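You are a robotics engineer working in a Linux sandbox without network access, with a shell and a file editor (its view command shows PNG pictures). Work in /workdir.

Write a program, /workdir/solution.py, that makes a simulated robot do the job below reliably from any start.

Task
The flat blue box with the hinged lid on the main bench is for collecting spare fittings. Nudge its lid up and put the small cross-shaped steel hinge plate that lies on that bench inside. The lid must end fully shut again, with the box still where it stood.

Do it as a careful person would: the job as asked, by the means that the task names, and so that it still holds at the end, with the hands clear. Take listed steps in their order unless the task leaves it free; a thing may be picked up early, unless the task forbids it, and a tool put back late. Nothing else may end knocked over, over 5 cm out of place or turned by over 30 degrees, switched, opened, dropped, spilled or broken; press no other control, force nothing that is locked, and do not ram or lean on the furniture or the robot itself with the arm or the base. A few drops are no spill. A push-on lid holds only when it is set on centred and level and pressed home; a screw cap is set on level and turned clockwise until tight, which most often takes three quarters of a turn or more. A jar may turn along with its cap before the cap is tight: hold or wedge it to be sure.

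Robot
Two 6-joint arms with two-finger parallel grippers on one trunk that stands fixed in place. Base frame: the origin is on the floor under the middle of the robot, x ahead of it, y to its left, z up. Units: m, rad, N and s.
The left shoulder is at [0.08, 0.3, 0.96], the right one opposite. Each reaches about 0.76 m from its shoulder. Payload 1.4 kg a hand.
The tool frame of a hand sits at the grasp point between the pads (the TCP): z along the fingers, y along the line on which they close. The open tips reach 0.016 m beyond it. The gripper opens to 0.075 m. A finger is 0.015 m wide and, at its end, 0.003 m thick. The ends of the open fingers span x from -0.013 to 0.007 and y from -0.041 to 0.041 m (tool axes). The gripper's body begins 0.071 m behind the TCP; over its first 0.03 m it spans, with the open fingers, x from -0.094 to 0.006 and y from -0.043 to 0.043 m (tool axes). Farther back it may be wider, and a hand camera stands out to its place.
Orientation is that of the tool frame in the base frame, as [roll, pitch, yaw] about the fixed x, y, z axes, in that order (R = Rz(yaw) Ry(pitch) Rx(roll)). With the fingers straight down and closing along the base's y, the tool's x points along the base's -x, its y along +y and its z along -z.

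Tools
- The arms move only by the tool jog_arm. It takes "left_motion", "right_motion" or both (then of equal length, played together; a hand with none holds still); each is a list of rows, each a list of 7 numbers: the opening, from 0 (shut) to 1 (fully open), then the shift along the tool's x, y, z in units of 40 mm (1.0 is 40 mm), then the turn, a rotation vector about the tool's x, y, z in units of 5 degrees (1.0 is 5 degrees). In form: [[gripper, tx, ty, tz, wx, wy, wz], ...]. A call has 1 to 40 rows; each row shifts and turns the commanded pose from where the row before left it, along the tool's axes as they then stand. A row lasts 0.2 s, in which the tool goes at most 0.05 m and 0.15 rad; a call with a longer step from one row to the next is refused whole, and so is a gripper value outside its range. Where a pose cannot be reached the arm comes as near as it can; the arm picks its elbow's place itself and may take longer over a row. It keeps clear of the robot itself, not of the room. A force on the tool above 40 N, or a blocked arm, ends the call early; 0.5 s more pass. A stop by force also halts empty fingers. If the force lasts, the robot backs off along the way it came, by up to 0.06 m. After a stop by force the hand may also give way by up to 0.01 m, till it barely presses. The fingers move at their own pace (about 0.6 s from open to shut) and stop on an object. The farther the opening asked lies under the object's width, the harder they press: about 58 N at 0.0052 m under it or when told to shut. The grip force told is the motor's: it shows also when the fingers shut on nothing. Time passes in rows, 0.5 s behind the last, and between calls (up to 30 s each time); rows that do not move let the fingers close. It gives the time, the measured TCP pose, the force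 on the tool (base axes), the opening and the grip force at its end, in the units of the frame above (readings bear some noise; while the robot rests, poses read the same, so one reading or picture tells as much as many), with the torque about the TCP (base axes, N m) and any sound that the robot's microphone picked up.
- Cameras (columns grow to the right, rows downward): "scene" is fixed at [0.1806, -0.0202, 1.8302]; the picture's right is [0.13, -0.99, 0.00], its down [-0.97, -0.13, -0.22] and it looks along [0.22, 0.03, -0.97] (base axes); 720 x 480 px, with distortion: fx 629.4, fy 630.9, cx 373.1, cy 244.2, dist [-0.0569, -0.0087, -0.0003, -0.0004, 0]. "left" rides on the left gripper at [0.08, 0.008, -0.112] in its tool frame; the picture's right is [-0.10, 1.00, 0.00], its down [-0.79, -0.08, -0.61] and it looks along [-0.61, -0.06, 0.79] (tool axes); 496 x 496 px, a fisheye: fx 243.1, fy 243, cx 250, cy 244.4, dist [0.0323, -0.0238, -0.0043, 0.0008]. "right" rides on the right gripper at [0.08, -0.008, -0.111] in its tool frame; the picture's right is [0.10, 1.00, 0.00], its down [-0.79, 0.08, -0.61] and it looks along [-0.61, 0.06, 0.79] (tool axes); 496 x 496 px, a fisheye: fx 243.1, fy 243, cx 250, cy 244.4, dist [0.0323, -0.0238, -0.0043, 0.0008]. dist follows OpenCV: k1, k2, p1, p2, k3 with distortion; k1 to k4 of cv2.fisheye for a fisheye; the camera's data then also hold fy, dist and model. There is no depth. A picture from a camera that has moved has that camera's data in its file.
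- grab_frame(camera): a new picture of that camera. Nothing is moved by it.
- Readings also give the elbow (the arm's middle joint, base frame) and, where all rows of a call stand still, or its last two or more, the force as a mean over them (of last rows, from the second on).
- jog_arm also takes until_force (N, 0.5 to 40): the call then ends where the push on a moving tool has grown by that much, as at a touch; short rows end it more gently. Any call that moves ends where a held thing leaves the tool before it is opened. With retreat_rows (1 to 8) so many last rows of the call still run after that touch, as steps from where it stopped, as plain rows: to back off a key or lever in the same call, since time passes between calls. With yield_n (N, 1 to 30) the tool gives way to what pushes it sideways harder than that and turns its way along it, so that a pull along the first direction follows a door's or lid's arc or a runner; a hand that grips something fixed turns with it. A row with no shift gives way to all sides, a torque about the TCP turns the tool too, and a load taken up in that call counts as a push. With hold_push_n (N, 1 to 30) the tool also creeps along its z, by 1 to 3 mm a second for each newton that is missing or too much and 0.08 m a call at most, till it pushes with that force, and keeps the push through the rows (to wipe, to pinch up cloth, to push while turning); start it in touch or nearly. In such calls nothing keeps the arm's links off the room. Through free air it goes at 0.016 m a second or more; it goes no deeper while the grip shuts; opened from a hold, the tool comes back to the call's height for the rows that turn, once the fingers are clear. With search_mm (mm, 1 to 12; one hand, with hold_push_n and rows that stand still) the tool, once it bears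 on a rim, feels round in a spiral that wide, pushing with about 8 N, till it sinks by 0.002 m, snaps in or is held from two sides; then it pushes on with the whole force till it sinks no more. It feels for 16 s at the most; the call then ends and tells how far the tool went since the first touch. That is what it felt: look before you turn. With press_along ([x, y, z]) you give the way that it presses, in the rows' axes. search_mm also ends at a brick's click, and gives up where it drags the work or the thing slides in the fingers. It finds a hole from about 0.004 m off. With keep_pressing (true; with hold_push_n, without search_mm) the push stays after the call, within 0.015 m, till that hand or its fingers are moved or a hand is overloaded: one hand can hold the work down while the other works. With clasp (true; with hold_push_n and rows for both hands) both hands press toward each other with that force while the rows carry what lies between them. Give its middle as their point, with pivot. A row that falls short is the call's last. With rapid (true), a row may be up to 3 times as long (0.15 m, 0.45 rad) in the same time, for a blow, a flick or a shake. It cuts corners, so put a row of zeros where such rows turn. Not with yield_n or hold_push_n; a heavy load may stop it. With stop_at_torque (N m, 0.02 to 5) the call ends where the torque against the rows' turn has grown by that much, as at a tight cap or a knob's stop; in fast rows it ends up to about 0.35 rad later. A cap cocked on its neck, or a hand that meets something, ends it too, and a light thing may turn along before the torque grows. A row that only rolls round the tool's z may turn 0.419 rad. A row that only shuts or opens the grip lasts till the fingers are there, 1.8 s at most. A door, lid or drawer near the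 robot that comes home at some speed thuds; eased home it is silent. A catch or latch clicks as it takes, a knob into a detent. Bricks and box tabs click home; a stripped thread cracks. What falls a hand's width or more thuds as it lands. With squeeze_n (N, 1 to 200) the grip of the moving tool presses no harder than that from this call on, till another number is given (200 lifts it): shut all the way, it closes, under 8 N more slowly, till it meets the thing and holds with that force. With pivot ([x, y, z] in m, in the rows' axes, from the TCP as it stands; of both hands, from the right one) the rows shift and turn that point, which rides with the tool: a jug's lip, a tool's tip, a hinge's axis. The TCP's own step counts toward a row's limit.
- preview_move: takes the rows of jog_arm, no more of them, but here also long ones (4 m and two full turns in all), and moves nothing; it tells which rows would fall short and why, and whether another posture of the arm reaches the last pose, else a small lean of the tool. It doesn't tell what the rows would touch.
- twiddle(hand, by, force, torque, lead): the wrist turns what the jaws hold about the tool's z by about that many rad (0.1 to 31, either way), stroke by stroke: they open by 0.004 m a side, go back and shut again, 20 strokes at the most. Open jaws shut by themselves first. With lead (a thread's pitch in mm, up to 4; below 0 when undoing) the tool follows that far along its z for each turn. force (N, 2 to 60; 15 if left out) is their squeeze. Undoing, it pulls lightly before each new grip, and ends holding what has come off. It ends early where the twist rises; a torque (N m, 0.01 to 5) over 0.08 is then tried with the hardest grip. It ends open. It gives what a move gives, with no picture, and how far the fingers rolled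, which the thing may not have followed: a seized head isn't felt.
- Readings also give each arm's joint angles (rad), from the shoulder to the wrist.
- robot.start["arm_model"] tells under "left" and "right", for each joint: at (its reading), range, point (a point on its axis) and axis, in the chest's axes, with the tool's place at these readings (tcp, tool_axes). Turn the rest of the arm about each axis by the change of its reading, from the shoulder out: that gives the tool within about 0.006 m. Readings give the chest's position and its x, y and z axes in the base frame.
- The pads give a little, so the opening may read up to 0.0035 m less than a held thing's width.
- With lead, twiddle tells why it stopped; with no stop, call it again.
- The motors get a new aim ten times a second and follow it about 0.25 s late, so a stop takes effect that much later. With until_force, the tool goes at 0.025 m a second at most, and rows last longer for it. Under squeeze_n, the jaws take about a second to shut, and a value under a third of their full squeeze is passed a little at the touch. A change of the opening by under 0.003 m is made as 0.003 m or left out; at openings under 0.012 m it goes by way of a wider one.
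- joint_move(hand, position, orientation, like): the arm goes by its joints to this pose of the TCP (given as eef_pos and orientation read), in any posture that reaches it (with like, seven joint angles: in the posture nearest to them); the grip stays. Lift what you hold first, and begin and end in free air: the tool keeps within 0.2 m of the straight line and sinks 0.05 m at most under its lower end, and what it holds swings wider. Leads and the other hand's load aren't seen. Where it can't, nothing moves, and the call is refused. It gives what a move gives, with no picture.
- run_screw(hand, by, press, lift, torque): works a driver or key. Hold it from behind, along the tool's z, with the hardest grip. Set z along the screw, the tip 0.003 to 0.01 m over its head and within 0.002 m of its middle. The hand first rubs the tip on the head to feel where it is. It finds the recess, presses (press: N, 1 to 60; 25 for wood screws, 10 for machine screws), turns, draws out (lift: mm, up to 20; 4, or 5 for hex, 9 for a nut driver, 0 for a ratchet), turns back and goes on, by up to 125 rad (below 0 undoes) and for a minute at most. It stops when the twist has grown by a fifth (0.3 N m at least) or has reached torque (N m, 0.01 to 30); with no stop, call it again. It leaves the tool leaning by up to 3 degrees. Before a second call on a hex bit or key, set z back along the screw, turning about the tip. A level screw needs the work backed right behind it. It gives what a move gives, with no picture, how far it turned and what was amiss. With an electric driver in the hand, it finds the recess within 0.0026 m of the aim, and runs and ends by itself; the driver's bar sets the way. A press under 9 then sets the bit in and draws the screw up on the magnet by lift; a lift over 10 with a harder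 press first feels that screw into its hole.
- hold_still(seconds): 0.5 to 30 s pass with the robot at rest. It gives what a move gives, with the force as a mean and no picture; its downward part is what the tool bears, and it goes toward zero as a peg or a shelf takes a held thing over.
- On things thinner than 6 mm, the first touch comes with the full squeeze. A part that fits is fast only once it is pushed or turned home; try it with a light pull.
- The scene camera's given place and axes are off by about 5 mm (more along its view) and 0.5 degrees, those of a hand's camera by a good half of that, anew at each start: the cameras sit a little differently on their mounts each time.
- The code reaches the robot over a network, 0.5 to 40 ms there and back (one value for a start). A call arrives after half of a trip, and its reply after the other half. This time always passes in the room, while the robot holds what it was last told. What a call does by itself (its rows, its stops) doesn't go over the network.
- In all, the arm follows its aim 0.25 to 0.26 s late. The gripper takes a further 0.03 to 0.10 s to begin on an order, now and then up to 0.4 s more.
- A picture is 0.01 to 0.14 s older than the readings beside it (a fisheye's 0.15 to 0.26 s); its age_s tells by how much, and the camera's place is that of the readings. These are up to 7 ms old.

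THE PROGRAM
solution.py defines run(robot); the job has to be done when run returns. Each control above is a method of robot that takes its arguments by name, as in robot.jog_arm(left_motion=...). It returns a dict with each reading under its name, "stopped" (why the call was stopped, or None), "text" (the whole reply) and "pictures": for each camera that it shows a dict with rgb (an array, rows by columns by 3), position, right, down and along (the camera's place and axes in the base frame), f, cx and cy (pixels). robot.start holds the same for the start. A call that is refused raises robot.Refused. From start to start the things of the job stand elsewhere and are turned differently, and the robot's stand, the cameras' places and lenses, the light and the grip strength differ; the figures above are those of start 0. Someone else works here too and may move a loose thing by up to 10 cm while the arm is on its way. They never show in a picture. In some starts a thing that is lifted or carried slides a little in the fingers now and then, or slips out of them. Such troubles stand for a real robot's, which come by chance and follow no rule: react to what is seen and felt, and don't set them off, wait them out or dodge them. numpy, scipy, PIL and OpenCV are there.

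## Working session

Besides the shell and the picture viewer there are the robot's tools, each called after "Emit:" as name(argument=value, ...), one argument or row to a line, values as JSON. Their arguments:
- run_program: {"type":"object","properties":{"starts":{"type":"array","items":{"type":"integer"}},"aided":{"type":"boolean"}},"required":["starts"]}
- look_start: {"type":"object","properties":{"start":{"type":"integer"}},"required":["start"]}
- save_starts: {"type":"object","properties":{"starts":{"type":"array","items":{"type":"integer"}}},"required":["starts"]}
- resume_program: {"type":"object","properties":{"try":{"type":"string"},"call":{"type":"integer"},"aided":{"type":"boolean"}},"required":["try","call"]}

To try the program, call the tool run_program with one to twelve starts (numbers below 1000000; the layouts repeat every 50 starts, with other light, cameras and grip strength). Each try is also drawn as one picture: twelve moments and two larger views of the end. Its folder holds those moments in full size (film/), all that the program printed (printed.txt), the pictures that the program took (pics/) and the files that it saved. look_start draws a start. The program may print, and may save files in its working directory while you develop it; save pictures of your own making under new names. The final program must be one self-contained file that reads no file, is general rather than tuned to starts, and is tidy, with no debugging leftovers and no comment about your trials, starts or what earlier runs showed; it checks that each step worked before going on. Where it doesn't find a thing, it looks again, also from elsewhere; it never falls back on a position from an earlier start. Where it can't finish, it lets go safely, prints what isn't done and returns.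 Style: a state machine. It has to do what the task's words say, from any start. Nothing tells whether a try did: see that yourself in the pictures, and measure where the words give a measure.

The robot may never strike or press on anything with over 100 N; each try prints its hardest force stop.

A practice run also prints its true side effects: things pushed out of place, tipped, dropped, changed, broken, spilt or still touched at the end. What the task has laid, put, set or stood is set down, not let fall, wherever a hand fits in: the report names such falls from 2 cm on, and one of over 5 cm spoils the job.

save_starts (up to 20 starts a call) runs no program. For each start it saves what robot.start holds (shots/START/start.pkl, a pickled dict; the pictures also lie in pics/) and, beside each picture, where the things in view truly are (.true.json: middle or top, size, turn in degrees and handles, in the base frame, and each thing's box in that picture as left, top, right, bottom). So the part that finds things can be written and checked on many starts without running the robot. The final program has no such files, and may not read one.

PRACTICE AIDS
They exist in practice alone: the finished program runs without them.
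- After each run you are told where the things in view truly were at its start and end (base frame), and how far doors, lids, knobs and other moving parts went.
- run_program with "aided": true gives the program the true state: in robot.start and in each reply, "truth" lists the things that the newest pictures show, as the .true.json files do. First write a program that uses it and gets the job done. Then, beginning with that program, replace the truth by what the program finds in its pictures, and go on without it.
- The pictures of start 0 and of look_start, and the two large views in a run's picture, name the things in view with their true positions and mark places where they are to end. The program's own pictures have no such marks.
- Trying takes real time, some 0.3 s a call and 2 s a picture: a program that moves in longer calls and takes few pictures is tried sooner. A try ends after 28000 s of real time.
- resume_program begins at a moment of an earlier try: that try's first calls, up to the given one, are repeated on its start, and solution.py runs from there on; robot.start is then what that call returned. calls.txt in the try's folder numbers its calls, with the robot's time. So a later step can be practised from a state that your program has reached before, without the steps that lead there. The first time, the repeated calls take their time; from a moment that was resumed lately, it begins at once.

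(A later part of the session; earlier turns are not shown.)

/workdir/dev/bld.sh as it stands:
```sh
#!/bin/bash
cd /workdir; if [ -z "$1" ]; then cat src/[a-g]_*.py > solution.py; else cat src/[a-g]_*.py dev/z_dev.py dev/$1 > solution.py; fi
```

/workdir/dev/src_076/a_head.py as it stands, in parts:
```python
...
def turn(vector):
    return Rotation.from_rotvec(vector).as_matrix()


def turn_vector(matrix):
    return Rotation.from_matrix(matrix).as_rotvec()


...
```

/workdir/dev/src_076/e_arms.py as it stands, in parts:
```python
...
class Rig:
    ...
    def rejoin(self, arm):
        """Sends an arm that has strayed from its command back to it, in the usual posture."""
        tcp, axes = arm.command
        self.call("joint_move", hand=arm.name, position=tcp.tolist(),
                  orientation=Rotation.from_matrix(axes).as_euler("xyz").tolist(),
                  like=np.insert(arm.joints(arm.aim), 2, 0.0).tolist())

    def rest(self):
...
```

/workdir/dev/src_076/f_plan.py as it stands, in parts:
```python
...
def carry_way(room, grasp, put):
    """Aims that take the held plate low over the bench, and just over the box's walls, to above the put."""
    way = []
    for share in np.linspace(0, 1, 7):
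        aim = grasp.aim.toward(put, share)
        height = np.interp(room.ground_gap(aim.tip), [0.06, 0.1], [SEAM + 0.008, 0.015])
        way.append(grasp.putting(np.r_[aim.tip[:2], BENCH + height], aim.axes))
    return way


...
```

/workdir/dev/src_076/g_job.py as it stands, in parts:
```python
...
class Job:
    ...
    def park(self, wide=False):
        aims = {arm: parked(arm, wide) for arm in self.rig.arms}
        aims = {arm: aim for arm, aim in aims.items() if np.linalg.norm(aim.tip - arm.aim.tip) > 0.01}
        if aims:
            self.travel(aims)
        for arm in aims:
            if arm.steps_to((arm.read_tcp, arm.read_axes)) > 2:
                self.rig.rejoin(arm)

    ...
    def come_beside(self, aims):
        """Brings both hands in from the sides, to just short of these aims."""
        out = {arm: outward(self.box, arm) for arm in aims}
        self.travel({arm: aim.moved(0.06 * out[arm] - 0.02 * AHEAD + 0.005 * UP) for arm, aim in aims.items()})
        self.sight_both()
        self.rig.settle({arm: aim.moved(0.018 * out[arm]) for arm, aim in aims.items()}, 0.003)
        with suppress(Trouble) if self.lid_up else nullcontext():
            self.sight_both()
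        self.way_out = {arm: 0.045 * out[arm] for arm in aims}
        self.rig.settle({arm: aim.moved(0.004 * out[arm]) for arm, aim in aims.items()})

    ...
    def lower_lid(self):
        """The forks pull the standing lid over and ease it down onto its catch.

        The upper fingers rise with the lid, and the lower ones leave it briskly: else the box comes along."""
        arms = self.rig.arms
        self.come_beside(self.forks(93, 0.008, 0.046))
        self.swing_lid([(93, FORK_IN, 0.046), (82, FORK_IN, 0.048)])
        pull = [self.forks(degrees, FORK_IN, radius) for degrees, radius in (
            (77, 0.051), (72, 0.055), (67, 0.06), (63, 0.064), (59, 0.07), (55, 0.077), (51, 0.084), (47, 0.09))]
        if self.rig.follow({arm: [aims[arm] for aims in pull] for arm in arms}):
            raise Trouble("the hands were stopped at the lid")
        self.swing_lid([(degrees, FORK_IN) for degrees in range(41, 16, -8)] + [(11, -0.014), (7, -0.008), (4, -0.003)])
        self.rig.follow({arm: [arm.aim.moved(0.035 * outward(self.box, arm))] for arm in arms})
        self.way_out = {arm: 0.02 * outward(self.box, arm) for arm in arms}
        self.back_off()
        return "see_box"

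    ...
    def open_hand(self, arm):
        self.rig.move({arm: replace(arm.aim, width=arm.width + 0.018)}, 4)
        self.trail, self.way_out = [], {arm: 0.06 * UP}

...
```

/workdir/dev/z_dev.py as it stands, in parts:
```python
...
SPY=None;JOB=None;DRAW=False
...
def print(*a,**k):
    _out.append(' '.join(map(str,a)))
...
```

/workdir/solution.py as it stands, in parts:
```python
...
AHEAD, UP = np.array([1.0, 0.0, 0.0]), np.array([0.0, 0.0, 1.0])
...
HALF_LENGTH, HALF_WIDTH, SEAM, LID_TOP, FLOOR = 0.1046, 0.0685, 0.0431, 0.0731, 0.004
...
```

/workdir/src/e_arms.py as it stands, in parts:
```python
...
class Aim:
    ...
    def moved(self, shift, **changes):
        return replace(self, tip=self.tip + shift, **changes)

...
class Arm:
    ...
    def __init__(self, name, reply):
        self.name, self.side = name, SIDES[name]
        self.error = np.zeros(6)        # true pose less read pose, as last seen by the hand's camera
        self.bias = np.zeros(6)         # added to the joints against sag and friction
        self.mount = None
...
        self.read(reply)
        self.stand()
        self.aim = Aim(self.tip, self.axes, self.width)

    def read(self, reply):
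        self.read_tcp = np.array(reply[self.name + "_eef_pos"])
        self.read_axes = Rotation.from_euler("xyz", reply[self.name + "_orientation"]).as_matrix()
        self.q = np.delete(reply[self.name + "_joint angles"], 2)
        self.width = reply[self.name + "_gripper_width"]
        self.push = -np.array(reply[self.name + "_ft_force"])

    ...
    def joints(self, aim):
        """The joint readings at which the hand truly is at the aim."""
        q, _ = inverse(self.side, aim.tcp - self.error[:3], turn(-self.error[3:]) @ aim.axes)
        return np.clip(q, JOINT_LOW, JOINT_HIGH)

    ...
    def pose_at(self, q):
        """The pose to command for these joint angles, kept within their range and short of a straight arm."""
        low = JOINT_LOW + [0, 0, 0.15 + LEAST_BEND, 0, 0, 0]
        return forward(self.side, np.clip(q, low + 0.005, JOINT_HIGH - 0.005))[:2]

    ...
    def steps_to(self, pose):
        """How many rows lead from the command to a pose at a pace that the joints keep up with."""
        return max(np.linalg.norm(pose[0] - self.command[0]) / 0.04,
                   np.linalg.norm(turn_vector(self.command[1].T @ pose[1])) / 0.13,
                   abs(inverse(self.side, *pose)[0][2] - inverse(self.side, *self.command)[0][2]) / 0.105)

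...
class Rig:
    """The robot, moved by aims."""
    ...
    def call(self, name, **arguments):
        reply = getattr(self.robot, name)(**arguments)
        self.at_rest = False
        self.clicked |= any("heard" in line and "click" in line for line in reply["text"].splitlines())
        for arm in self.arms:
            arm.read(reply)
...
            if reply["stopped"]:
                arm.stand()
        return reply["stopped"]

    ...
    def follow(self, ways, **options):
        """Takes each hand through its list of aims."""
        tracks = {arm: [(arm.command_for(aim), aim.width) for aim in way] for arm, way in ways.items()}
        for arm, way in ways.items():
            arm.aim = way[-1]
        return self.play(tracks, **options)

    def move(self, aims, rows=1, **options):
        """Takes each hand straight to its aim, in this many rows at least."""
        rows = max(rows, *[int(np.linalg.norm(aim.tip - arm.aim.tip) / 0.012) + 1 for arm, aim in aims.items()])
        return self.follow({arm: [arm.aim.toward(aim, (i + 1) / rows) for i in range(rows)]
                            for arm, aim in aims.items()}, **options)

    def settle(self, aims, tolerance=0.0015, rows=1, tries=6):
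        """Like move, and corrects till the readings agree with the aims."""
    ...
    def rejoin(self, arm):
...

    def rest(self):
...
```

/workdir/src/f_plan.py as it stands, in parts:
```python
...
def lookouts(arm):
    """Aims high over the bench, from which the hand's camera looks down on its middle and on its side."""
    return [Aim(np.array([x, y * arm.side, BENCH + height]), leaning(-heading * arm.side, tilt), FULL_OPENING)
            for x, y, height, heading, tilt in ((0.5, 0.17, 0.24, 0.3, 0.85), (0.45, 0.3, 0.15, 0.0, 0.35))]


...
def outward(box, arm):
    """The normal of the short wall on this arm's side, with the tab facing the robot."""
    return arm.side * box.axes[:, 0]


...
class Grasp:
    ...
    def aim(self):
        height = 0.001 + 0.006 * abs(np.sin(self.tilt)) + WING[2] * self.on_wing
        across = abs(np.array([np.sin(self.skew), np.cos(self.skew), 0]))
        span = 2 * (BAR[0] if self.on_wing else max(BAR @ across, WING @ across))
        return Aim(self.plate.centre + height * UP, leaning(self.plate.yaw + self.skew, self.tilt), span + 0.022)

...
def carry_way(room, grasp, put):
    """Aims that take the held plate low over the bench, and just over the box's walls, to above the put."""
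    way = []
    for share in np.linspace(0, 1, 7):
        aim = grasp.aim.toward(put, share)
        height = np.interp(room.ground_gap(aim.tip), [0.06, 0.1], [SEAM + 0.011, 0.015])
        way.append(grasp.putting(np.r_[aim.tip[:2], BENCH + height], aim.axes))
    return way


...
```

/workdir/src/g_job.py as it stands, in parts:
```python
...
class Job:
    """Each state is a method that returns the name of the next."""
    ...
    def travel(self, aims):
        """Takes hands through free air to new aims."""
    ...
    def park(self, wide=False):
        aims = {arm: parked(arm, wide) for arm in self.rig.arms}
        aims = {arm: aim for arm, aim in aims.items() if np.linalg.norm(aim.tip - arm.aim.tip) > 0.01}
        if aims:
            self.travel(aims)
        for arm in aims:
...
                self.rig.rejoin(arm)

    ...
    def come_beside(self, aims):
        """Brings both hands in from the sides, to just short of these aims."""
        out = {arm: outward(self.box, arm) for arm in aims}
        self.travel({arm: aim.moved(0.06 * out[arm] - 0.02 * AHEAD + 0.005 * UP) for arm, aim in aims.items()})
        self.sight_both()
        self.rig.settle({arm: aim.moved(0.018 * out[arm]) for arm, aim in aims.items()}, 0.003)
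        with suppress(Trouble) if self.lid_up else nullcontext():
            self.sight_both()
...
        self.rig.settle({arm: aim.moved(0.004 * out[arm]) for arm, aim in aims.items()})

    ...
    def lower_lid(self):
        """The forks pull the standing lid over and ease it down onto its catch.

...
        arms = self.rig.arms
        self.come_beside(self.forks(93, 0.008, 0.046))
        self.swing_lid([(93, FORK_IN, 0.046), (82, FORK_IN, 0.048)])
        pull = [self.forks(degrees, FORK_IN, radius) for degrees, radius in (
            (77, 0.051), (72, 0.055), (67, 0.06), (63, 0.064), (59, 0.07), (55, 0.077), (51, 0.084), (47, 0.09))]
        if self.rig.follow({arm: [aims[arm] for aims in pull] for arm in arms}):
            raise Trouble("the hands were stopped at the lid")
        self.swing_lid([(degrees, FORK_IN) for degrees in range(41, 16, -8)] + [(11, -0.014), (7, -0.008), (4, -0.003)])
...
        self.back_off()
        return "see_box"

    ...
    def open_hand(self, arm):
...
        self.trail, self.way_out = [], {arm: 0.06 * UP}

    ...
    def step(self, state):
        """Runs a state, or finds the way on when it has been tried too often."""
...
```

```bash
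cd /workdir && python - <<'E'
import re,glob
out=[]
for f in sorted(glob.glob('runs/0[5-7]*/full.txt')):
    L=open(f).read().split('\n')
    for i,l in enumerate(L):
        if l.startswith('unlatch -> see_box'):
            a=re.search(r'\((-?\d+) (-?\d+) \S+\) (\S+) \|',L[i-1]);b=re.search(r'true \((-?\d+) (-?\d+)',l)
            if a and b: out.append('%d(%s)'%(int(b[2])-int(a[2]),a[3]))
print('box y shift in the withdrawal after unlatch, mm (lid angle before):',' '.join(out))
E
python - <<'E'
def sub(f,a,b):
    s=open(f).read();assert s.count(a)==1,(f,a,s.count(a));open(f,'w').write(s.replace(a,b))
E_,F,G='/workdir/src/e_arms.py','/workdir/src/f_plan.py','/workdir/src/g_job.py'
sub(E_,'''        self.mount = None
''','''        self.mount = None
        self.astray = False             # whether the robot may have changed the command
''')
sub(E_,'''            arm.read(reply)
            if reply["stopped"]:
''','''            arm.read(reply)
            arm.astray |= bool(reply["stopped"]) or f"{arm.name} hand out of reach" in reply["text"]
            if reply["stopped"]:
''')
sub(E_,'''        """Sends an arm that has strayed from its command back to it, in the usual posture."""
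        tcp, axes = arm.command
        self.call("joint_move", hand=arm.name, position=tcp.tolist(),
                  orientation=Rotation.from_matrix(axes).as_euler("xyz").tolist(),
                  like=np.insert(arm.joints(arm.aim), 2, 0.0).tolist())
''','''        """Rows are steps, so a command that has gone astray stays so. This sets it anew, in the usual posture."""
        q = arm.joints(arm.aim)
        tcp, axes = arm.pose_at(q)
        with suppress(self.robot.Refused):
            if not self.call("joint_move", hand=arm.name, position=tcp.tolist(), like=np.insert(q, 2, 0.0).tolist(),
                             orientation=Rotation.from_matrix(axes).as_euler("xyz").tolist()):
                arm.command, arm.bias, arm.astray = (tcp, axes), np.zeros(6), False
''')
sub(G,'''            if arm.steps_to((arm.read_tcp, arm.read_axes)) > 2:
''','''            if arm.astray or arm.steps_to((arm.read_tcp, arm.read_axes)) > 0.7:
''')
sub(G,'''        self.way_out = {arm: 0.045 * out[arm] for arm in aims}
''','''        self.way_out = {arm: 0.045 * out[arm] + 0.022 * UP for arm in aims}
''')
sub(G,'''        The upper fingers rise with the lid, and the lower ones leave it briskly: else the box comes along."""
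''','''        The upper fingers rise with the lid, and the lower ones rise as they leave the rim: else the box comes along."""
''')
sub(G,'''        self.rig.follow({arm: [arm.aim.moved(0.035 * outward(self.box, arm))] for arm in arms})
        self.way_out = {arm: 0.02 * outward(self.box, arm) for arm in arms}
''','''        self.rig.follow({arm: [arm.aim.moved(0.025 * outward(self.box, arm) + 0.028 * UP)] for arm in arms})
        self.way_out = {arm: 0.02 * outward(self.box, arm) + 0.015 * UP for arm in arms}
''')
sub(G,'''        self.rig.move({arm: replace(arm.aim, width=arm.width + 0.018)}, 4)
''','''        self.rig.move({arm: replace(arm.aim, width=arm.width + 0.018, force=0.5 * arm.aim.force)}, 4)
''')
sub(F,'[SEAM + 0.008, 0.015]','[SEAM + 0.011, 0.015]')
E
cd /workdir && diff dev/src_076/g_job.py src/g_job.py | grep -c '^>' ; dev/bld.sh && awk 'length>120' solution.py | wc -l && python -m pyflakes solution.py; python dev/dry3.py 3 8 2 15
```

```text
box y shift in the withdrawal after unlatch, mm (lid angle before): 0(8.8) 0(4.5) 0(5.3) 0(6.9) 0(4.3) 0(5.4) 0(0.0) 0(-0.0) 0(-0.0) 0(-0.0) 0(-0.0) 0(-0.0) 0(8.2) 0(8.3) 1(8.9) 0(8.1) 0(6.1) 1(5.7) -1(3.7) 0(6.6) 0(8.3) 0(7.2) 0(4.2) 0(5.4) 0(6.9) 0(7.0) 0(6.0) 0(6.4) 0(6.8) 1(7.7) 0(5.9) 0(7.2) 0(8.4) 0(7.1) 0(6.9)
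6
0
3 PpbbbURPpLSrrr [] calls 172 t 282 armgap 0.048 room 0.022 see_box cpu 14.4
8 PpbbbURPpLSrrr [] calls 178 t 291 armgap 0.045 room 0.025 unlatch cpu 12.7
2 APpbbbbURPpLSrrrr [] calls 210 t 352 armgap 0.040 room 0.017 see_box cpu 14.7
15 PpbbURPpLSrr [] calls 164 t 261 armgap 0.069 room 0.012 see_box cpu 7.7
python3.13: No module named pyflakes
```

```bash
cd /workdir && cat > dev/x9.py <<'E'
def main(robot):
    j=Job(robot);j.step('start');j.step('see_box')
    for arm in j.rig.arms:
        j.travel({arm:lookouts(arm)[1]})
        arm.command=(arm.command[0],turn([0,.07,0])@arm.command[1]);arm.astray=True
    old=Rig.rejoin
    def rj(r,arm):
        f=lambda:'%s %.0f mm %.1f deg'%(arm.name,np.linalg.norm(arm.read_tcp-arm.command[0])*1e3,np.degrees(np.linalg.norm(turn_vector(arm.read_axes.T@arm.command[1]))))
        a=f();old(r,arm);builtins.print(a,'->',f(),arm.astray)
    Rig.rejoin=rj;j.park()
    n=len(SPY.log);j.travel({arm:lookouts(arm)[1] for arm in j.rig.arms});j.rig.settle({arm:arm.aim for arm in j.rig.arms},.003);builtins.print('calls',len(SPY.log)-n,[np.round(a.bias,3) for a in j.rig.arms]);j.park()
E
dev/bld.sh x9.py
```

```text
(no output)
```

Emit:
run_program(
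  starts=[2018],
  aided=true,
)

```text
start 2018: the program ran to its end; ended at 18 s after 11 calls; force stops 0; side effects: none; picture: runs/091_start2018/film.png
truly, at the start (base frame, m): hinge plate middle [0.568, 0.132, 0.884], turned 35.0 degrees; round knob middle [0.585, -0.344, 0.892], turned 90.0 degrees; lunch box middle [0.49, -0.083, 0.901], turned -41.0 degrees; lunch box lid middle [0.488, -0.085, 0.947], turned to -0.0 degrees (shut 0.0, open 105.0); freshly glued block middle [0.46, 0.64, 0.905], turned -88.0 degrees; freshly glued block middle [0.52, 0.64, 0.905], turned -90.0 degrees; dark pine sample middle [0.625, 0.59, 0.89], turned -87.0 degrees
truly, at the end (base frame, m): hinge plate middle [0.568, 0.132, 0.884], turned 35.0 degrees; freshly glued block middle [0.46, 0.64, 0.905], turned -88.0 degrees; freshly glued block middle [0.52, 0.64, 0.905], turned -90.0 degrees; round knob middle [0.585, -0.344, 0.892], turned 90.0 degrees; dark pine sample middle [0.625, 0.59, 0.89], turned -87.0 degrees; freshly filled sample board middle [0.5, -0.78, 0.889], turned -93.0 degrees; lunch box lid middle [0.488, -0.085, 0.947], turned to -0.0 degrees (shut 0.0, open 105.0); pale pine sample middle [0.7, 0.58, 0.89], turned -90.0 degrees; lunch box middle [0.49, -0.083, 0.901], turned -41.0 degrees
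truly, parts that move: lunch box lid turns from 0 (shut) to 105 (open) degrees: -0 at the start, -0 to -0 on the way, -0 at the end; middle runner screw slides from 0 (shut) to 14 (open) mm: 0 at the start, 0 to 0 on the way, 0 at the end; left runner screw slides from 0 (shut) to 14 (open) mm: 0 at the start, 0 to 0 on the way, 0 at the end; right runner screw slides from 0 (shut) to 14 (open) mm: 14 at the start, 14 to 14 on the way, 14 at the end
left 13 mm 3.6 deg -> left 1 mm 0.4 deg False
right 11 mm 3.6 deg -> right 1 mm 0.6 deg False
calls 2 [array([0., 0., 0., 0., 0., 0.]), array([0., 0., 0., 0., 0., 0.])]
end #11 t18 true (490 -83 -220.5) lid -0.0 tilt 0 plate [0.568, 0.132,
```

```bash
cd /workdir && dev/bld.sh && md5sum solution.py && cp solution.py dev/cand_092.py && rm -rf dev/src_092 && cp -r src dev/src_092
```

```text
7b7a3e60715e33d54f25cc732aed31ca  solution.py
```

Emit:
run_program(
  starts=[3000,3009,3013,3016,3032,3035,3036,3037,3039,3040,3043,3046],
)

```text
start 3000: the program ran to its end; ended at 578 s after 453 calls; force stops 0; side effects: none; picture: runs/092_start3000/film.png
truly, at the start (base frame, m): hinge plate middle [0.419, 0.068, 0.884], turned -69.0 degrees; lunch box middle [0.491, -0.146, 0.901], turned 99.0 degrees; lunch box lid middle [0.494, -0.146, 0.947], turned to -0.0 degrees (shut 0.0, open 105.0); round knob middle [0.585, -0.408, 0.892], turned 90.0 degrees; freshly glued block middle [0.46, 0.59, 0.905], turned -88.0 degrees; freshly glued block middle [0.52, 0.59, 0.905], turned -90.0 degrees; dark pine sample middle [0.625, 0.54, 0.89], turned -87.0 degrees
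truly, at the end (base frame, m): lunch box top [0.496, -0.146, 0.884], turned 99.0 degrees; freshly glued block middle [0.46, 0.59, 0.905], turned -88.0 degrees; freshly glued block middle [0.52, 0.59, 0.905], turned -90.0 degrees; round knob middle [0.585, -0.408, 0.892], turned 90.0 degrees; dark pine sample middle [0.625, 0.54, 0.89], turned -87.0 degrees; lunch box lid middle [0.498, -0.146, 0.947], turned to -0.0 degrees (shut 0.0, open 105.0); lunch box middle [0.496, -0.146, 0.902], turned 99.0 degrees; freshly filled sample board middle [0.5, -0.83, 0.889], turned -93.0 degrees; pale pine sample middle [0.7, 0.53, 0.89], turned -90.0 degrees
truly, parts that move: lunch box lid turns from 0 (shut) to 105 (open) degrees: -0 at the start, -0 to 105 on the way, -0 at the end; middle runner screw slides from 0 (shut) to 14 (open) mm: 0 at the start, 0 to 0 on the way, 0 at the end; right runner screw slides from 0 (shut) to 14 (open) mm: 14 at the start, 14 to 14 on the way, 14 at the end; left runner screw slides from 0 (shut) to 14 (open) mm: 0 at the start, 0 to 0 on the way, 0 at the end; vice jaw slides from 0 (shut) to 24 (open) mm: -0 at the start, -0 to -0 on the way, -0 at the end; vice handle turns from 0 (shut) to 1440 (open) degrees: -0 at the start, -0 to -0 on the way, -0 at the end; cordless drill chuck turns from 0 (shut) to 360 (open) degrees: 0 at the start, 0 to 0 on the way, 0 at the end; cordless screwdriver chuck turns from 0 (shut) to 360 (open) degrees: -0 at the start, -0 to -0 on the way, -0 at the end
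pick_plate: the plate is no longer where it was
Done: the plate is in the box, which is shut and stands where it stood.

start 3009: the program ran to its end; ended at 571 s after 447 calls; force stops 0; side effects: none; picture: runs/092_start3009/film.png
truly, at the start (base frame, m): hinge plate middle [0.594, 0.16, 0.884], turned 85.0 degrees; round knob middle [0.635, -0.26, 0.892], turned 90.0 degrees; lunch box middle [0.61, -0.032, 0.901], turned 90.0 degrees; lunch box lid middle [0.613, -0.032, 0.947], turned to -0.0 degrees (shut 0.0, open 105.0); freshly glued block middle [0.51, 0.64, 0.905], turned -88.0 degrees; freshly glued block middle [0.57, 0.64, 0.905], turned -90.0 degrees; dark pine sample middle [0.675, 0.59, 0.89], turned -87.0 degrees; filled trim board middle [0.8, -0.4, 0.889], turned -88.0 degrees; middle runner screw middle [0.84, 0.3, 0.91], slid to 0.0 (shut 0.0, open 0.014)
truly, at the end (base frame, m): hinge plate middle [0.624, -0.057, 0.888], turned -99.0 degrees; freshly glued block middle [0.51, 0.64, 0.905], turned -88.0 degrees; freshly glued block middle [0.57, 0.64, 0.905], turned -90.0 degrees; freshly filled sample board middle [0.55, -0.78, 0.889], turned -93.0 degrees; dark pine sample middle [0.675, 0.59, 0.89], turned -87.0 degrees; round knob middle [0.635, -0.26, 0.892], turned 90.0 degrees
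truly, parts that move: lunch box lid turns from 0 (shut) to 105 (open) degrees: -0 at the start, -0 to 105 on the way, -0 at the end; middle runner screw slides from 0 (shut) to 14 (open) mm: 0 at the start, 0 to 0 on the way, 0 at the end; right runner screw slides from 0 (shut) to 14 (open) mm: 14 at the start, 14 to 14 on the way, 14 at the end; left runner screw slides from 0 (shut) to 14 (open) mm: 0 at the start, 0 to 0 on the way, 0 at the end; vice handle turns from 0 (shut) to 1440 (open) degrees: -0 at the start, -0 to -0 on the way, -0 at the end; vice jaw slides from 0 (shut) to 24 (open) mm: -0 at the start, -0 to -0 on the way, -0 at the end; cordless drill chuck turns from 0 (shut) to 360 (open) degrees: 0 at the start, 0 to 0 on the way, 0 at the end; glue gun switch turns from -25 (shut) to 25 (open) degrees: -25 at the start, -25 to -25 on the way, -25 at the end
pick_plate: the plate is no longer where it was
Done: the plate is in the box, which is shut and stands where it stood.

start 3013: the program ran to its end; ended at 444 s after 366 calls; force stops 0; side effects: none; picture: runs/092_start3013/film.png
truly, at the start (base frame, m): hinge plate middle [0.504, 0.07, 0.884], turned -40.0 degrees; lunch box top [0.467, -0.135, 0.884], turned -114.0 degrees; lunch box middle [0.467, -0.135, 0.901], turned -114.0 degrees; lunch box lid middle [0.465, -0.134, 0.947], turned to -0.0 degrees (shut 0.0, open 105.0); freshly glued block middle [0.46, 0.59, 0.905], turned -88.0 degrees; round knob middle [0.585, -0.514, 0.892], turned 90.0 degrees; freshly glued block middle [0.52, 0.59, 0.905], turned -90.0 degrees; dark pine sample middle [0.625, 0.54, 0.89], turned -87.0 degrees
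truly, at the end (base frame, m): freshly glued block middle [0.46, 0.59, 0.905], turned -88.0 degrees; freshly glued block middle [0.52, 0.59, 0.905], turned -90.0 degrees; round knob middle [0.585, -0.514, 0.892], turned 90.0 degrees; dark pine sample middle [0.625, 0.54, 0.89], turned -87.0 degrees; lunch box lid middle [0.467, -0.132, 0.947], turned to -0.0 degrees (shut 0.0, open 105.0); lunch box middle [0.47, -0.134, 0.902], turned -115.0 degrees; pale pine sample middle [0.7, 0.53, 0.89], turned -90.0 degrees; freshly filled sample board middle [0.5, -0.83, 0.889], turned -93.0 degrees
truly, parts that move: lunch box lid turns from 0 (shut) to 105 (open) degrees: -0 at the start, -0 to 105 on the way, -0 at the end; middle runner screw slides from 0 (shut) to 14 (open) mm: 0 at the start, 0 to 0 on the way, 0 at the end; right runner screw slides from 0 (shut) to 14 (open) mm: 14 at the start, 14 to 14 on the way, 14 at the end; left runner screw slides from 0 (shut) to 14 (open) mm: 0 at the start, 0 to 0 on the way, 0 at the end; vice handle turns from 0 (shut) to 1440 (open) degrees: -0 at the start, -0 to -0 on the way, -0 at the end; vice jaw slides from 0 (shut) to 24 (open) mm: -0 at the start, -0 to -0 on the way, -0 at the end; cordless drill chuck turns from 0 (shut) to 360 (open) degrees: 0 at the start, 0 to 0 on the way, 0 at the end; cordless screwdriver chuck turns from 0 (shut) to 360 (open) degrees: -0 at the start, -0 to -0 on the way, -0 at the end
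pick_plate: the plate is no longer where it was
Done: the plate is in the box, which is shut and stands where it stood.

start 3016: the program ran to its end; ended at 479 s after 395 calls; force stops 0; side effects: none; picture: runs/092_start3016/film.png
truly, at the start (base frame, m): hinge plate middle [0.485, 0.206, 0.884], turned 51.0 degrees; round knob middle [0.635, -0.328, 0.892], turned 90.0 degrees; lunch box middle [0.559, -0.052, 0.901], turned -27.0 degrees; lunch box lid middle [0.558, -0.054, 0.947], turned to -0.0 degrees (shut 0.0, open 105.0); freshly glued block middle [0.51, 0.64, 0.905], turned -88.0 degrees; freshly glued block middle [0.57, 0.64, 0.905], turned -90.0 degrees; dark pine sample middle [0.675, 0.59, 0.89], turned -87.0 degrees; filled trim board middle [0.8, -0.4, 0.889], turned -88.0 degrees; pale pine sample middle [0.75, 0.58, 0.89], turned -90.0 degrees
truly, at the end (base frame, m): lunch box top [0.563, -0.054, 0.884], turned -27.0 degrees; freshly glued block middle [0.51, 0.64, 0.905], turned -88.0 degrees; freshly glued block middle [0.57, 0.64, 0.905], turned -90.0 degrees; round knob middle [0.635, -0.328, 0.892], turned 90.0 degrees; vice handle middle [0.395, 0.85, 0.875], turned to -0.0 degrees (shut 0.0, open 1440.0); freshly filled sample board middle [0.55, -0.78, 0.889], turned -93.0 degrees; dark pine sample middle [0.675, 0.59, 0.89], turned -87.0 degrees; vice jaw middle [0.491, 0.85, 0.959], slid to -0.0 (shut 0.0, open 0.024)
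truly, parts that move: lunch box lid turns from 0 (shut) to 105 (open) degrees: -0 at the start, -0 to 105 on the way, -0 at the end; right runner screw slides from 0 (shut) to 14 (open) mm: 14 at the start, 14 to 14 on the way, 14 at the end; left runner screw slides from 0 (shut) to 14 (open) mm: 0 at the start, 0 to 0 on the way, 0 at the end; vice handle turns from 0 (shut) to 1440 (open) degrees: -0 at the start, -0 to -0 on the way, -0 at the end; vice jaw slides from 0 (shut) to 24 (open) mm: -0 at the start, -0 to -0 on the way, -0 at the end; middle runner screw slides from 0 (shut) to 14 (open) mm: 0 at the start, 0 to 0 on the way, 0 at the end; cordless drill chuck turns from 0 (shut) to 360 (open) degrees: 0 at the start, 0 to 0 on the way, 0 at the end
pick_plate: the plate is no longer where it was
Done: the plate is in the box, which is shut and stands where it stood.

start 3032: the program ran to its end; ended at 388 s after 318 calls; force stops 0; side effects: none; picture: runs/092_start3032/film.png
truly, at the start (base frame, m): hinge plate middle [0.436, 0.27, 0.884], turned -17.0 degrees; lunch box top [0.53, 0.032, 0.884], turned -122.0 degrees; freshly glued block middle [0.41, 0.64, 0.905], turned -88.0 degrees; freshly glued block middle [0.47, 0.64, 0.905], turned -90.0 degrees; round knob middle [0.535, -0.355, 0.892], turned 90.0 degrees; vice handle middle [0.295, 0.85, 0.875], turned to -0.0 degrees (shut 0.0, open 1440.0); vice jaw middle [0.391, 0.85, 0.959], slid to -0.0 (shut 0.0, open 0.024); dark pine sample middle [0.575, 0.59, 0.89], turned -87.0 degrees; pale pine sample middle [0.65, 0.58, 0.89], turned -90.0 degrees; lunch box middle [0.53, 0.032, 0.901], turned -122.0 degrees; filled trim board middle [0.7, -0.4,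 0.889], turned -88.0 degrees; lunch box lid middle [0.528, 0.033, 0.947], turned to -0.0 degrees (shut 0.0, open 105.0)
truly, at the end (base frame, m): round knob middle [0.535, -0.355, 0.892], turned 90.0 degrees; freshly filled sample board middle [0.45, -0.78, 0.889], turned -93.0 degrees; mitred return piece middle [0.67, -0.6, 0.889], turned -90.0 degrees; filled trim board middle [0.7, -0.4, 0.889], turned -88.0 degrees; mitred return piece middle [0.67, -0.675, 0.889], turned -85.0 degrees
truly, parts that move: vice handle turns from 0 (shut) to 1440 (open) degrees: -0 at the start, -0 to -0 on the way, -0 at the end; vice jaw slides from 0 (shut) to 24 (open) mm: -0 at the start, -0 to -0 on the way, -0 at the end; lunch box lid turns from 0 (shut) to 105 (open) degrees: -0 at the start, -0 to 105 on the way, -0 at the end; right runner screw slides from 0 (shut) to 14 (open) mm: 14 at the start, 14 to 14 on the way, 14 at the end; middle runner screw slides from 0 (shut) to 14 (open) mm: 0 at the start, 0 to 0 on the way, 0 at the end; left runner screw slides from 0 (shut) to 14 (open) mm: 0 at the start, 0 to 0 on the way, 0 at the end; cordless drill chuck turns from 0 (shut) to 360 (open) degrees: 0 at the start, 0 to 0 on the way, 0 at the end; glue gun switch turns from -25 (shut) to 25 (open) degrees: -25 at the start, -25 to -25 on the way, -25 at the end
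pick_plate: the plate is no longer where it was
Done: the plate is in the box, which is shut and stands where it stood.

start 3035: the program ran to its end; ended at 355 s after 288 calls; force stops 0; side effects: none; picture: runs/092_start3035/film.png
truly, at the start (base frame, m): hinge plate middle [0.567, 0.191, 0.884], turned -149.0 degrees; freshly glued block middle [0.51, 0.59, 0.905], turned -88.0 degrees; lunch box middle [0.562, -0.021, 0.901], turned -108.0 degrees; lunch box lid middle [0.559, -0.02, 0.947], turned to -0.0 degrees (shut 0.0, open 105.0); freshly glued block middle [0.57, 0.59, 0.905], turned -90.0 degrees; dark pine sample middle [0.675, 0.54, 0.89], turned -87.0 degrees; pale pine sample middle [0.75, 0.53, 0.89], turned -90.0 degrees; filled trim board middle [0.8, -0.45, 0.889], turned -88.0 degrees; middle runner screw middle [0.84, 0.25, 0.91], slid to 0.0 (shut 0.0, open 0.014); left runner screw middle [0.84, 0.36, 0.91], slid to 0.0 (shut 0.0, open 0.014)
truly, at the end (base frame, m): freshly glued block middle [0.51, 0.59, 0.905], turned -88.0 degrees; freshly glued block middle [0.57, 0.59, 0.905], turned -90.0 degrees; round knob middle [0.635, -0.395, 0.892], turned 90.0 degrees; dark pine sample middle [0.675, 0.54, 0.89], turned -87.0 degrees
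truly, parts that move: lunch box lid turns from 0 (shut) to 105 (open) degrees: -0 at the start, -0 to 105 on the way, -0 at the end; middle runner screw slides from 0 (shut) to 14 (open) mm: 0 at the start, 0 to 0 on the way, 0 at the end; left runner screw slides from 0 (shut) to 14 (open) mm: 0 at the start, 0 to 0 on the way, 0 at the end; right runner screw slides from 0 (shut) to 14 (open) mm: 14 at the start, 14 to 14 on the way, 14 at the end; vice handle turns from 0 (shut) to 1440 (open) degrees: -0 at the start, -0 to -0 on the way, -0 at the end; vice jaw slides from 0 (shut) to 24 (open) mm: -0 at the start, -0 to -0 on the way, -0 at the end; cordless drill chuck turns from 0 (shut) to 360 (open) degrees: 0 at the start, 0 to 0 on the way, 0 at the end; cordless screwdriver chuck turns from 0 (shut) to 360 (open) degrees: -0 at the start, -0 to -0 on the way, -0 at the end
Done: the plate is in the box, which is shut and stands where it stood.

start 3036: the program ran to its end; ended at 385 s after 324 calls; force stops 0; side effects: none; picture: runs/092_start3036/film.png
truly, at the start (base frame, m): hinge plate middle [0.43, 0.224, 0.884], turned 160.0 degrees; round knob middle [0.529, -0.35, 0.892], turned 90.0 degrees; lunch box middle [0.488, -0.094, 0.901], turned -102.0 degrees; lunch box lid middle [0.485, -0.093, 0.947], turned to -0.0 degrees (shut 0.0, open 105.0); freshly glued block middle [0.46, 0.69, 0.905], turned -88.0 degrees; freshly glued block middle [0.52, 0.69, 0.905], turned -90.0 degrees; filled trim board middle [0.75, -0.35, 0.889], turned -88.0 degrees
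truly, at the end (base frame, m): round knob middle [0.529, -0.35, 0.892], turned 90.0 degrees; freshly glued block middle [0.46, 0.69, 0.905], turned -88.0 degrees; freshly filled sample board middle [0.5, -0.73, 0.889], turned -93.0 degrees; lunch box lid middle [0.488, -0.093, 0.947], turned to -0.0 degrees (shut 0.0, open 105.0)
truly, parts that move: lunch box lid turns from 0 (shut) to 105 (open) degrees: -0 at the start, -0 to 105 on the way, -0 at the end; right runner screw slides from 0 (shut) to 14 (open) mm: 14 at the start, 14 to 14 on the way, 14 at the end; left runner screw slides from 0 (shut) to 14 (open) mm: 0 at the start, 0 to 0 on the way, 0 at the end; middle runner screw slides from 0 (shut) to 14 (open) mm: 0 at the start, 0 to 0 on the way, 0 at the end; glue gun switch turns from -25 (shut) to 25 (open) degrees: -25 at the start, -25 to -25 on the way, -25 at the end; glue gun trigger slides from 0 (shut) to 9 (open) mm: -0 at the start, -0 to -0 on the way, -0 at the end; cordless drill chuck turns from 0 (shut) to 360 (open) degrees: 0 at the start, 0 to 0 on the way, 0 at the end
Done: the plate is in the box, which is shut and stands where it stood.

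start 3037: the program ran to its end; ended at 474 s after 363 calls; force stops 0; side effects: none; picture: runs/092_start3037/film.png
truly, at the start (base frame, m): hinge plate middle [0.534, 0.107, 0.884], turned -134.0 degrees; round knob middle [0.585, -0.469, 0.892], turned 90.0 degrees; lunch box middle [0.573, -0.09, 0.901], turned 164.0 degrees; lunch box lid middle [0.574, -0.087, 0.947], turned to -0.0 degrees (shut 0.0, open 105.0); freshly glued block middle [0.46, 0.64, 0.905], turned -88.0 degrees; freshly glued block middle [0.52, 0.64, 0.905], turned -90.0 degrees; dark pine sample middle [0.625, 0.59, 0.89], turned -87.0 degrees
truly, at the end (base frame, m): lunch box top [0.574, -0.09, 0.884], turned 165.0 degrees; freshly glued block middle [0.46, 0.64, 0.905], turned -88.0 degrees; freshly glued block middle [0.52, 0.64, 0.905], turned -90.0 degrees; round knob middle [0.585, -0.469, 0.892], turned 90.0 degrees; dark pine sample middle [0.625, 0.59, 0.89], turned -87.0 degrees; vice handle middle [0.345, 0.85, 0.875], turned to -0.0 degrees (shut 0.0, open 1440.0); vice jaw middle [0.441, 0.85, 0.959], slid to -0.0 (shut 0.0, open 0.024); freshly filled sample board middle [0.5, -0.78, 0.889], turned -93.0 degrees
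truly, parts that move: lunch box lid turns from 0 (shut) to 105 (open) degrees: -0 at the start, -0 to 105 on the way, -0 at the end; right runner screw slides from 0 (shut) to 14 (open) mm: 14 at the start, 14 to 14 on the way, 14 at the end; left runner screw slides from 0 (shut) to 14 (open) mm: 0 at the start, 0 to 0 on the way, 0 at the end; middle runner screw slides from 0 (shut) to 14 (open) mm: 0 at the start, 0 to 0 on the way, 0 at the end; glue gun trigger slides from 0 (shut) to 9 (open) mm: -0 at the start, -0 to -0 on the way, -0 at the end; vice handle turns from 0 (shut) to 1440 (open) degrees: -0 at the start, -0 to -0 on the way, -0 at the end; vice jaw slides from 0 (shut) to 24 (open) mm: -0 at the start, -0 to -0 on the way, -0 at the end; glue gun switch turns from -25 (shut) to 25 (open) degrees: -25 at the start, -25 to -25 on the way, -25 at the end
bring_box: the tab is on the other side
Done: the plate is in the box, which is shut and stands where it stood.

start 3039: the program ran to its end; ended at 368 s after 290 calls; force stops 0; side effects: none; picture: runs/092_start3039/film.png
truly, at the start (base frame, m): hinge plate middle [0.551, 0.277, 0.884], turned 3.0 degrees; lunch box top [0.574, -0.138, 0.884], turned -115.0 degrees; round knob middle [0.635, -0.325, 0.892], turned 90.0 degrees; lunch box middle [0.574, -0.138, 0.901], turned -115.0 degrees; lunch box lid middle [0.572, -0.137, 0.947], turned to -0.0 degrees (shut 0.0, open 105.0); freshly glued block middle [0.51, 0.59, 0.905], turned -88.0 degrees; freshly glued block middle [0.57, 0.59, 0.905], turned -90.0 degrees; dark pine sample middle [0.675, 0.54, 0.89], turned -87.0 degrees; pale pine sample middle [0.75, 0.53, 0.89], turned -90.0 degrees; filled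 trim board middle [0.8, -0.45, 0.889], turned -88.0 degrees; left runner screw middle [0.84, 0.36, 0.91], slid to 0.0 (shut 0.0, open 0.014)
truly, at the end (base frame, m): freshly glued block middle [0.51, 0.59, 0.905], turned -88.0 degrees; freshly glued block middle [0.57, 0.59, 0.905], turned -90.0 degrees; vice jaw middle [0.491, 0.8, 0.959], slid to -0.0 (shut 0.0, open 0.024); round knob middle [0.635, -0.325, 0.892], turned 90.0 degrees; dark pine sample middle [0.675, 0.54, 0.89], turned -87.0 degrees; lunch box lid middle [0.574, -0.136, 0.947], turned to -0.0 degrees (shut 0.0, open 105.0); lunch box middle [0.576, -0.137, 0.902], turned -114.0 degrees
truly, parts that move: lunch box lid turns from 0 (shut) to 105 (open) degrees: -0 at the start, -0 to 105 on the way, -0 at the end; left runner screw slides from 0 (shut) to 14 (open) mm: 0 at the start, 0 to 0 on the way, 0 at the end; vice jaw slides from 0 (shut) to 24 (open) mm: -0 at the start, -0 to -0 on the way, -0 at the end; right runner screw slides from 0 (shut) to 14 (open) mm: 14 at the start, 14 to 14 on the way, 14 at the end; vice handle turns from 0 (shut) to 1440 (open) degrees: -0 at the start, -0 to -0 on the way, -0 at the end; middle runner screw slides from 0 (shut) to 14 (open) mm: 0 at the start, 0 to 0 on the way, 0 at the end; cordless screwdriver chuck turns from 0 (shut) to 360 (open) degrees: -0 at the start, -0 to -0 on the way, -0 at the end
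Done: the plate is in the box, which is shut and stands where it stood.

start 3040: the program ran to its end; ended at 383 s after 312 calls; force stops 0; side effects: none; picture: runs/092_start3040/film.png
truly, at the start (base frame, m): hinge plate middle [0.537, 0.193, 0.884], turned 79.0 degrees; lunch box top [0.49, 0.008, 0.884], turned 34.0 degrees; round knob middle [0.535, -0.209, 0.892], turned 90.0 degrees; lunch box middle [0.49, 0.008, 0.901], turned 34.0 degrees; freshly glued block middle [0.41, 0.64, 0.905], turned -88.0 degrees; lunch box lid middle [0.491, 0.006, 0.947], turned to -0.0 degrees (shut 0.0, open 105.0); freshly glued block middle [0.47, 0.64, 0.905], turned -90.0 degrees; dark pine sample middle [0.575, 0.59, 0.89], turned -87.0 degrees; filled trim board middle [0.7, -0.4, 0.889], turned -88.0 degrees; middle runner screw middle [0.74, 0.3, 0.91], slid to 0.0 (shut 0.0, open 0.014); pale pine sample middle [0.65, 0.58, 0.89], turned -90.0 degrees; left runner screw middle [0.74, 0.41, 0.91], slid to 0.0 (shut 0.0, open 0.014); right runner screw middle [0.74, 0.19, 0.896], slid to 0.014 (shut 0.0, open 0.014)
truly, at the end (base frame, m): dark pine sample middle [0.575, 0.59, 0.89], turned -87.0 degrees; round knob middle [0.535, -0.209, 0.892], turned 90.0 degrees; freshly filled sample board middle [0.45, -0.78, 0.889], turned -93.0 degrees; pale pine sample middle [0.65, 0.58, 0.89], turned -90.0 degrees; mitred return piece middle [0.67, -0.6, 0.889], turned -90.0 degrees; filled trim board middle [0.7, -0.4, 0.889], turned -88.0 degrees
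truly, parts that move: lunch box lid turns from 0 (shut) to 105 (open) degrees: -0 at the start, -0 to 105 on the way, -0 at the end; middle runner screw slides from 0 (shut) to 14 (open) mm: 0 at the start, 0 to 0 on the way, 0 at the end; left runner screw slides from 0 (shut) to 14 (open) mm: 0 at the start, 0 to 0 on the way, 0 at the end; right runner screw slides from 0 (shut) to 14 (open) mm: 14 at the start, 14 to 14 on the way, 14 at the end; cordless drill chuck turns from 0 (shut) to 360 (open) degrees: 0 at the start, 0 to 0 on the way, 0 at the end; vice jaw slides from 0 (shut) to 24 (open) mm: -0 at the start, -0 to -0 on the way, -0 at the end; vice handle turns from 0 (shut) to 1440 (open) degrees: -0 at the start, -0 to -0 on the way, -0 at the end; glue gun switch turns from -25 (shut) to 25 (open) degrees: -25 at the start, -25 to -25 on the way, -25 at the end
Done: the plate is in the box, which is shut and stands where it stood.

start 3043: the program ran to its end; ended at 459 s after 363 calls; force stops 0; side effects: none; picture: runs/092_start3043/film.png
truly, at the start (base frame, m): hinge plate middle [0.466, 0.178, 0.884], turned -124.0 degrees; round knob middle [0.417, -0.4, 0.892], turned 90.0 degrees; lunch box middle [0.493, -0.197, 0.901], turned -50.0 degrees; lunch box lid middle [0.491, -0.199, 0.947], turned to -0.0 degrees (shut 0.0, open 105.0); freshly glued block middle [0.41, 0.64, 0.905], turned -88.0 degrees; freshly glued block middle [0.47, 0.64, 0.905], turned -90.0 degrees; dark pine sample middle [0.575, 0.59, 0.89], turned -87.0 degrees; filled trim board middle [0.7, -0.4, 0.889], turned -88.0 degrees; middle runner screw middle [0.74, 0.3, 0.91], slid to 0.0 (shut 0.0, open 0.014); pale pine sample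 middle [0.65, 0.58, 0.89], turned -90.0 degrees; right runner screw middle [0.74, 0.19, 0.896], slid to 0.014 (shut 0.0, open 0.014); left runner screw middle [0.74, 0.41, 0.91], slid to 0.0 (shut 0.0, open 0.014)
truly, at the end (base frame, m): round knob middle [0.417, -0.4, 0.892], turned 90.0 degrees; freshly glued block middle [0.41, 0.64, 0.905], turned -88.0 degrees; freshly glued block middle [0.47, 0.64, 0.905], turned -90.0 degrees; lunch box lid middle [0.493, -0.2, 0.947], turned to -0.0 degrees (shut 0.0, open 105.0); dark pine sample middle [0.575, 0.59, 0.89], turned -87.0 degrees; lunch box middle [0.495, -0.199, 0.901], turned -47.0 degrees; freshly filled sample board middle [0.45, -0.78, 0.889], turned -93.0 degrees; pale pine sample middle [0.65, 0.58, 0.89], turned -90.0 degrees; mitred return piece middle [0.67, -0.6, 0.889], turned -90.0 degrees; filled trim board middle [0.7, -0.4, 0.889], turned -88.0 degrees; mitred return piece middle [0.67, -0.675, 0.889], turned -85.0 degrees
truly, parts that move: lunch box lid turns from 0 (shut) to 105 (open) degrees: -0 at the start, -0 to 105 on the way, -0 at the end; middle runner screw slides from 0 (shut) to 14 (open) mm: 0 at the start, 0 to 0 on the way, 0 at the end; right runner screw slides from 0 (shut) to 14 (open) mm: 14 at the start, 14 to 14 on the way, 14 at the end; left runner screw slides from 0 (shut) to 14 (open) mm: 0 at the start, 0 to 0 on the way, 0 at the end; vice jaw slides from 0 (shut) to 24 (open) mm: -0 at the start, -0 to -0 on the way, -0 at the end; moisture meter switch turns from -25 (shut) to 25 (open) degrees: -25 at the start, -25 to -25 on the way, -25 at the end; glue gun trigger slides from 0 (shut) to 9 (open) mm: -0 at the start, -0 to -0 on the way, -0 at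 the end; glue gun switch turns from -25 (shut) to 25 (open) degrees: -25 at the start, -25 to -25 on the way, -25 at the end
Done: the plate is in the box, which is shut and stands where it stood.

start 3046: the program ran to its end; ended at 589 s after 485 calls; force stops 0; side effects: none; picture: runs/092_start3046/film.png
truly, at the start (base frame, m): hinge plate middle [0.436, 0.164, 0.884], turned 19.0 degrees; lunch box top [0.48, -0.047, 0.884], turned 131.0 degrees; round knob middle [0.585, -0.224, 0.892], turned 90.0 degrees; lunch box middle [0.48, -0.047, 0.901], turned 131.0 degrees; lunch box lid middle [0.482, -0.045, 0.947], turned to -0.0 degrees (shut 0.0, open 105.0); freshly glued block middle [0.46, 0.64, 0.905], turned -88.0 degrees; freshly glued block middle [0.52, 0.64, 0.905], turned -90.0 degrees; dark pine sample middle [0.625, 0.59, 0.89], turned -87.0 degrees
truly, at the end (base frame, m): freshly glued block middle [0.52, 0.64, 0.905], turned -90.0 degrees; dark pine sample middle [0.625, 0.59, 0.89], turned -87.0 degrees; round knob middle [0.585, -0.224, 0.892], turned 90.0 degrees; freshly filled sample board middle [0.5, -0.78, 0.889], turned -93.0 degrees; pale pine sample middle [0.7, 0.58, 0.89], turned -90.0 degrees; mitred return piece middle [0.72, -0.6, 0.889], turned -90.0 degrees
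truly, parts that move: lunch box lid turns from 0 (shut) to 105 (open) degrees: -0 at the start, -0 to 105 on the way, -0 at the end; right runner screw slides from 0 (shut) to 14 (open) mm: 14 at the start, 14 to 14 on the way, 14 at the end; middle runner screw slides from 0 (shut) to 14 (open) mm: 0 at the start, 0 to 0 on the way, 0 at the end; left runner screw slides from 0 (shut) to 14 (open) mm: 0 at the start, 0 to 0 on the way, 0 at the end; vice handle turns from 0 (shut) to 1440 (open) degrees: -0 at the start, -0 to -0 on the way, -0 at the end; vice jaw slides from 0 (shut) to 24 (open) mm: -0 at the start, -0 to -0 on the way, -0 at the end; cordless drill chuck turns from 0 (shut) to 360 (open) degrees: 0 at the start, 0 to 0 on the way, 0 at the end; glue gun switch turns from -25 (shut) to 25 (open) degrees: -25 at the start, -25 to -25 on the way, -25 at the end
pick_plate: the plate is no longer where it was
Done: the plate is in the box, which is shut and stands where it stood.
```

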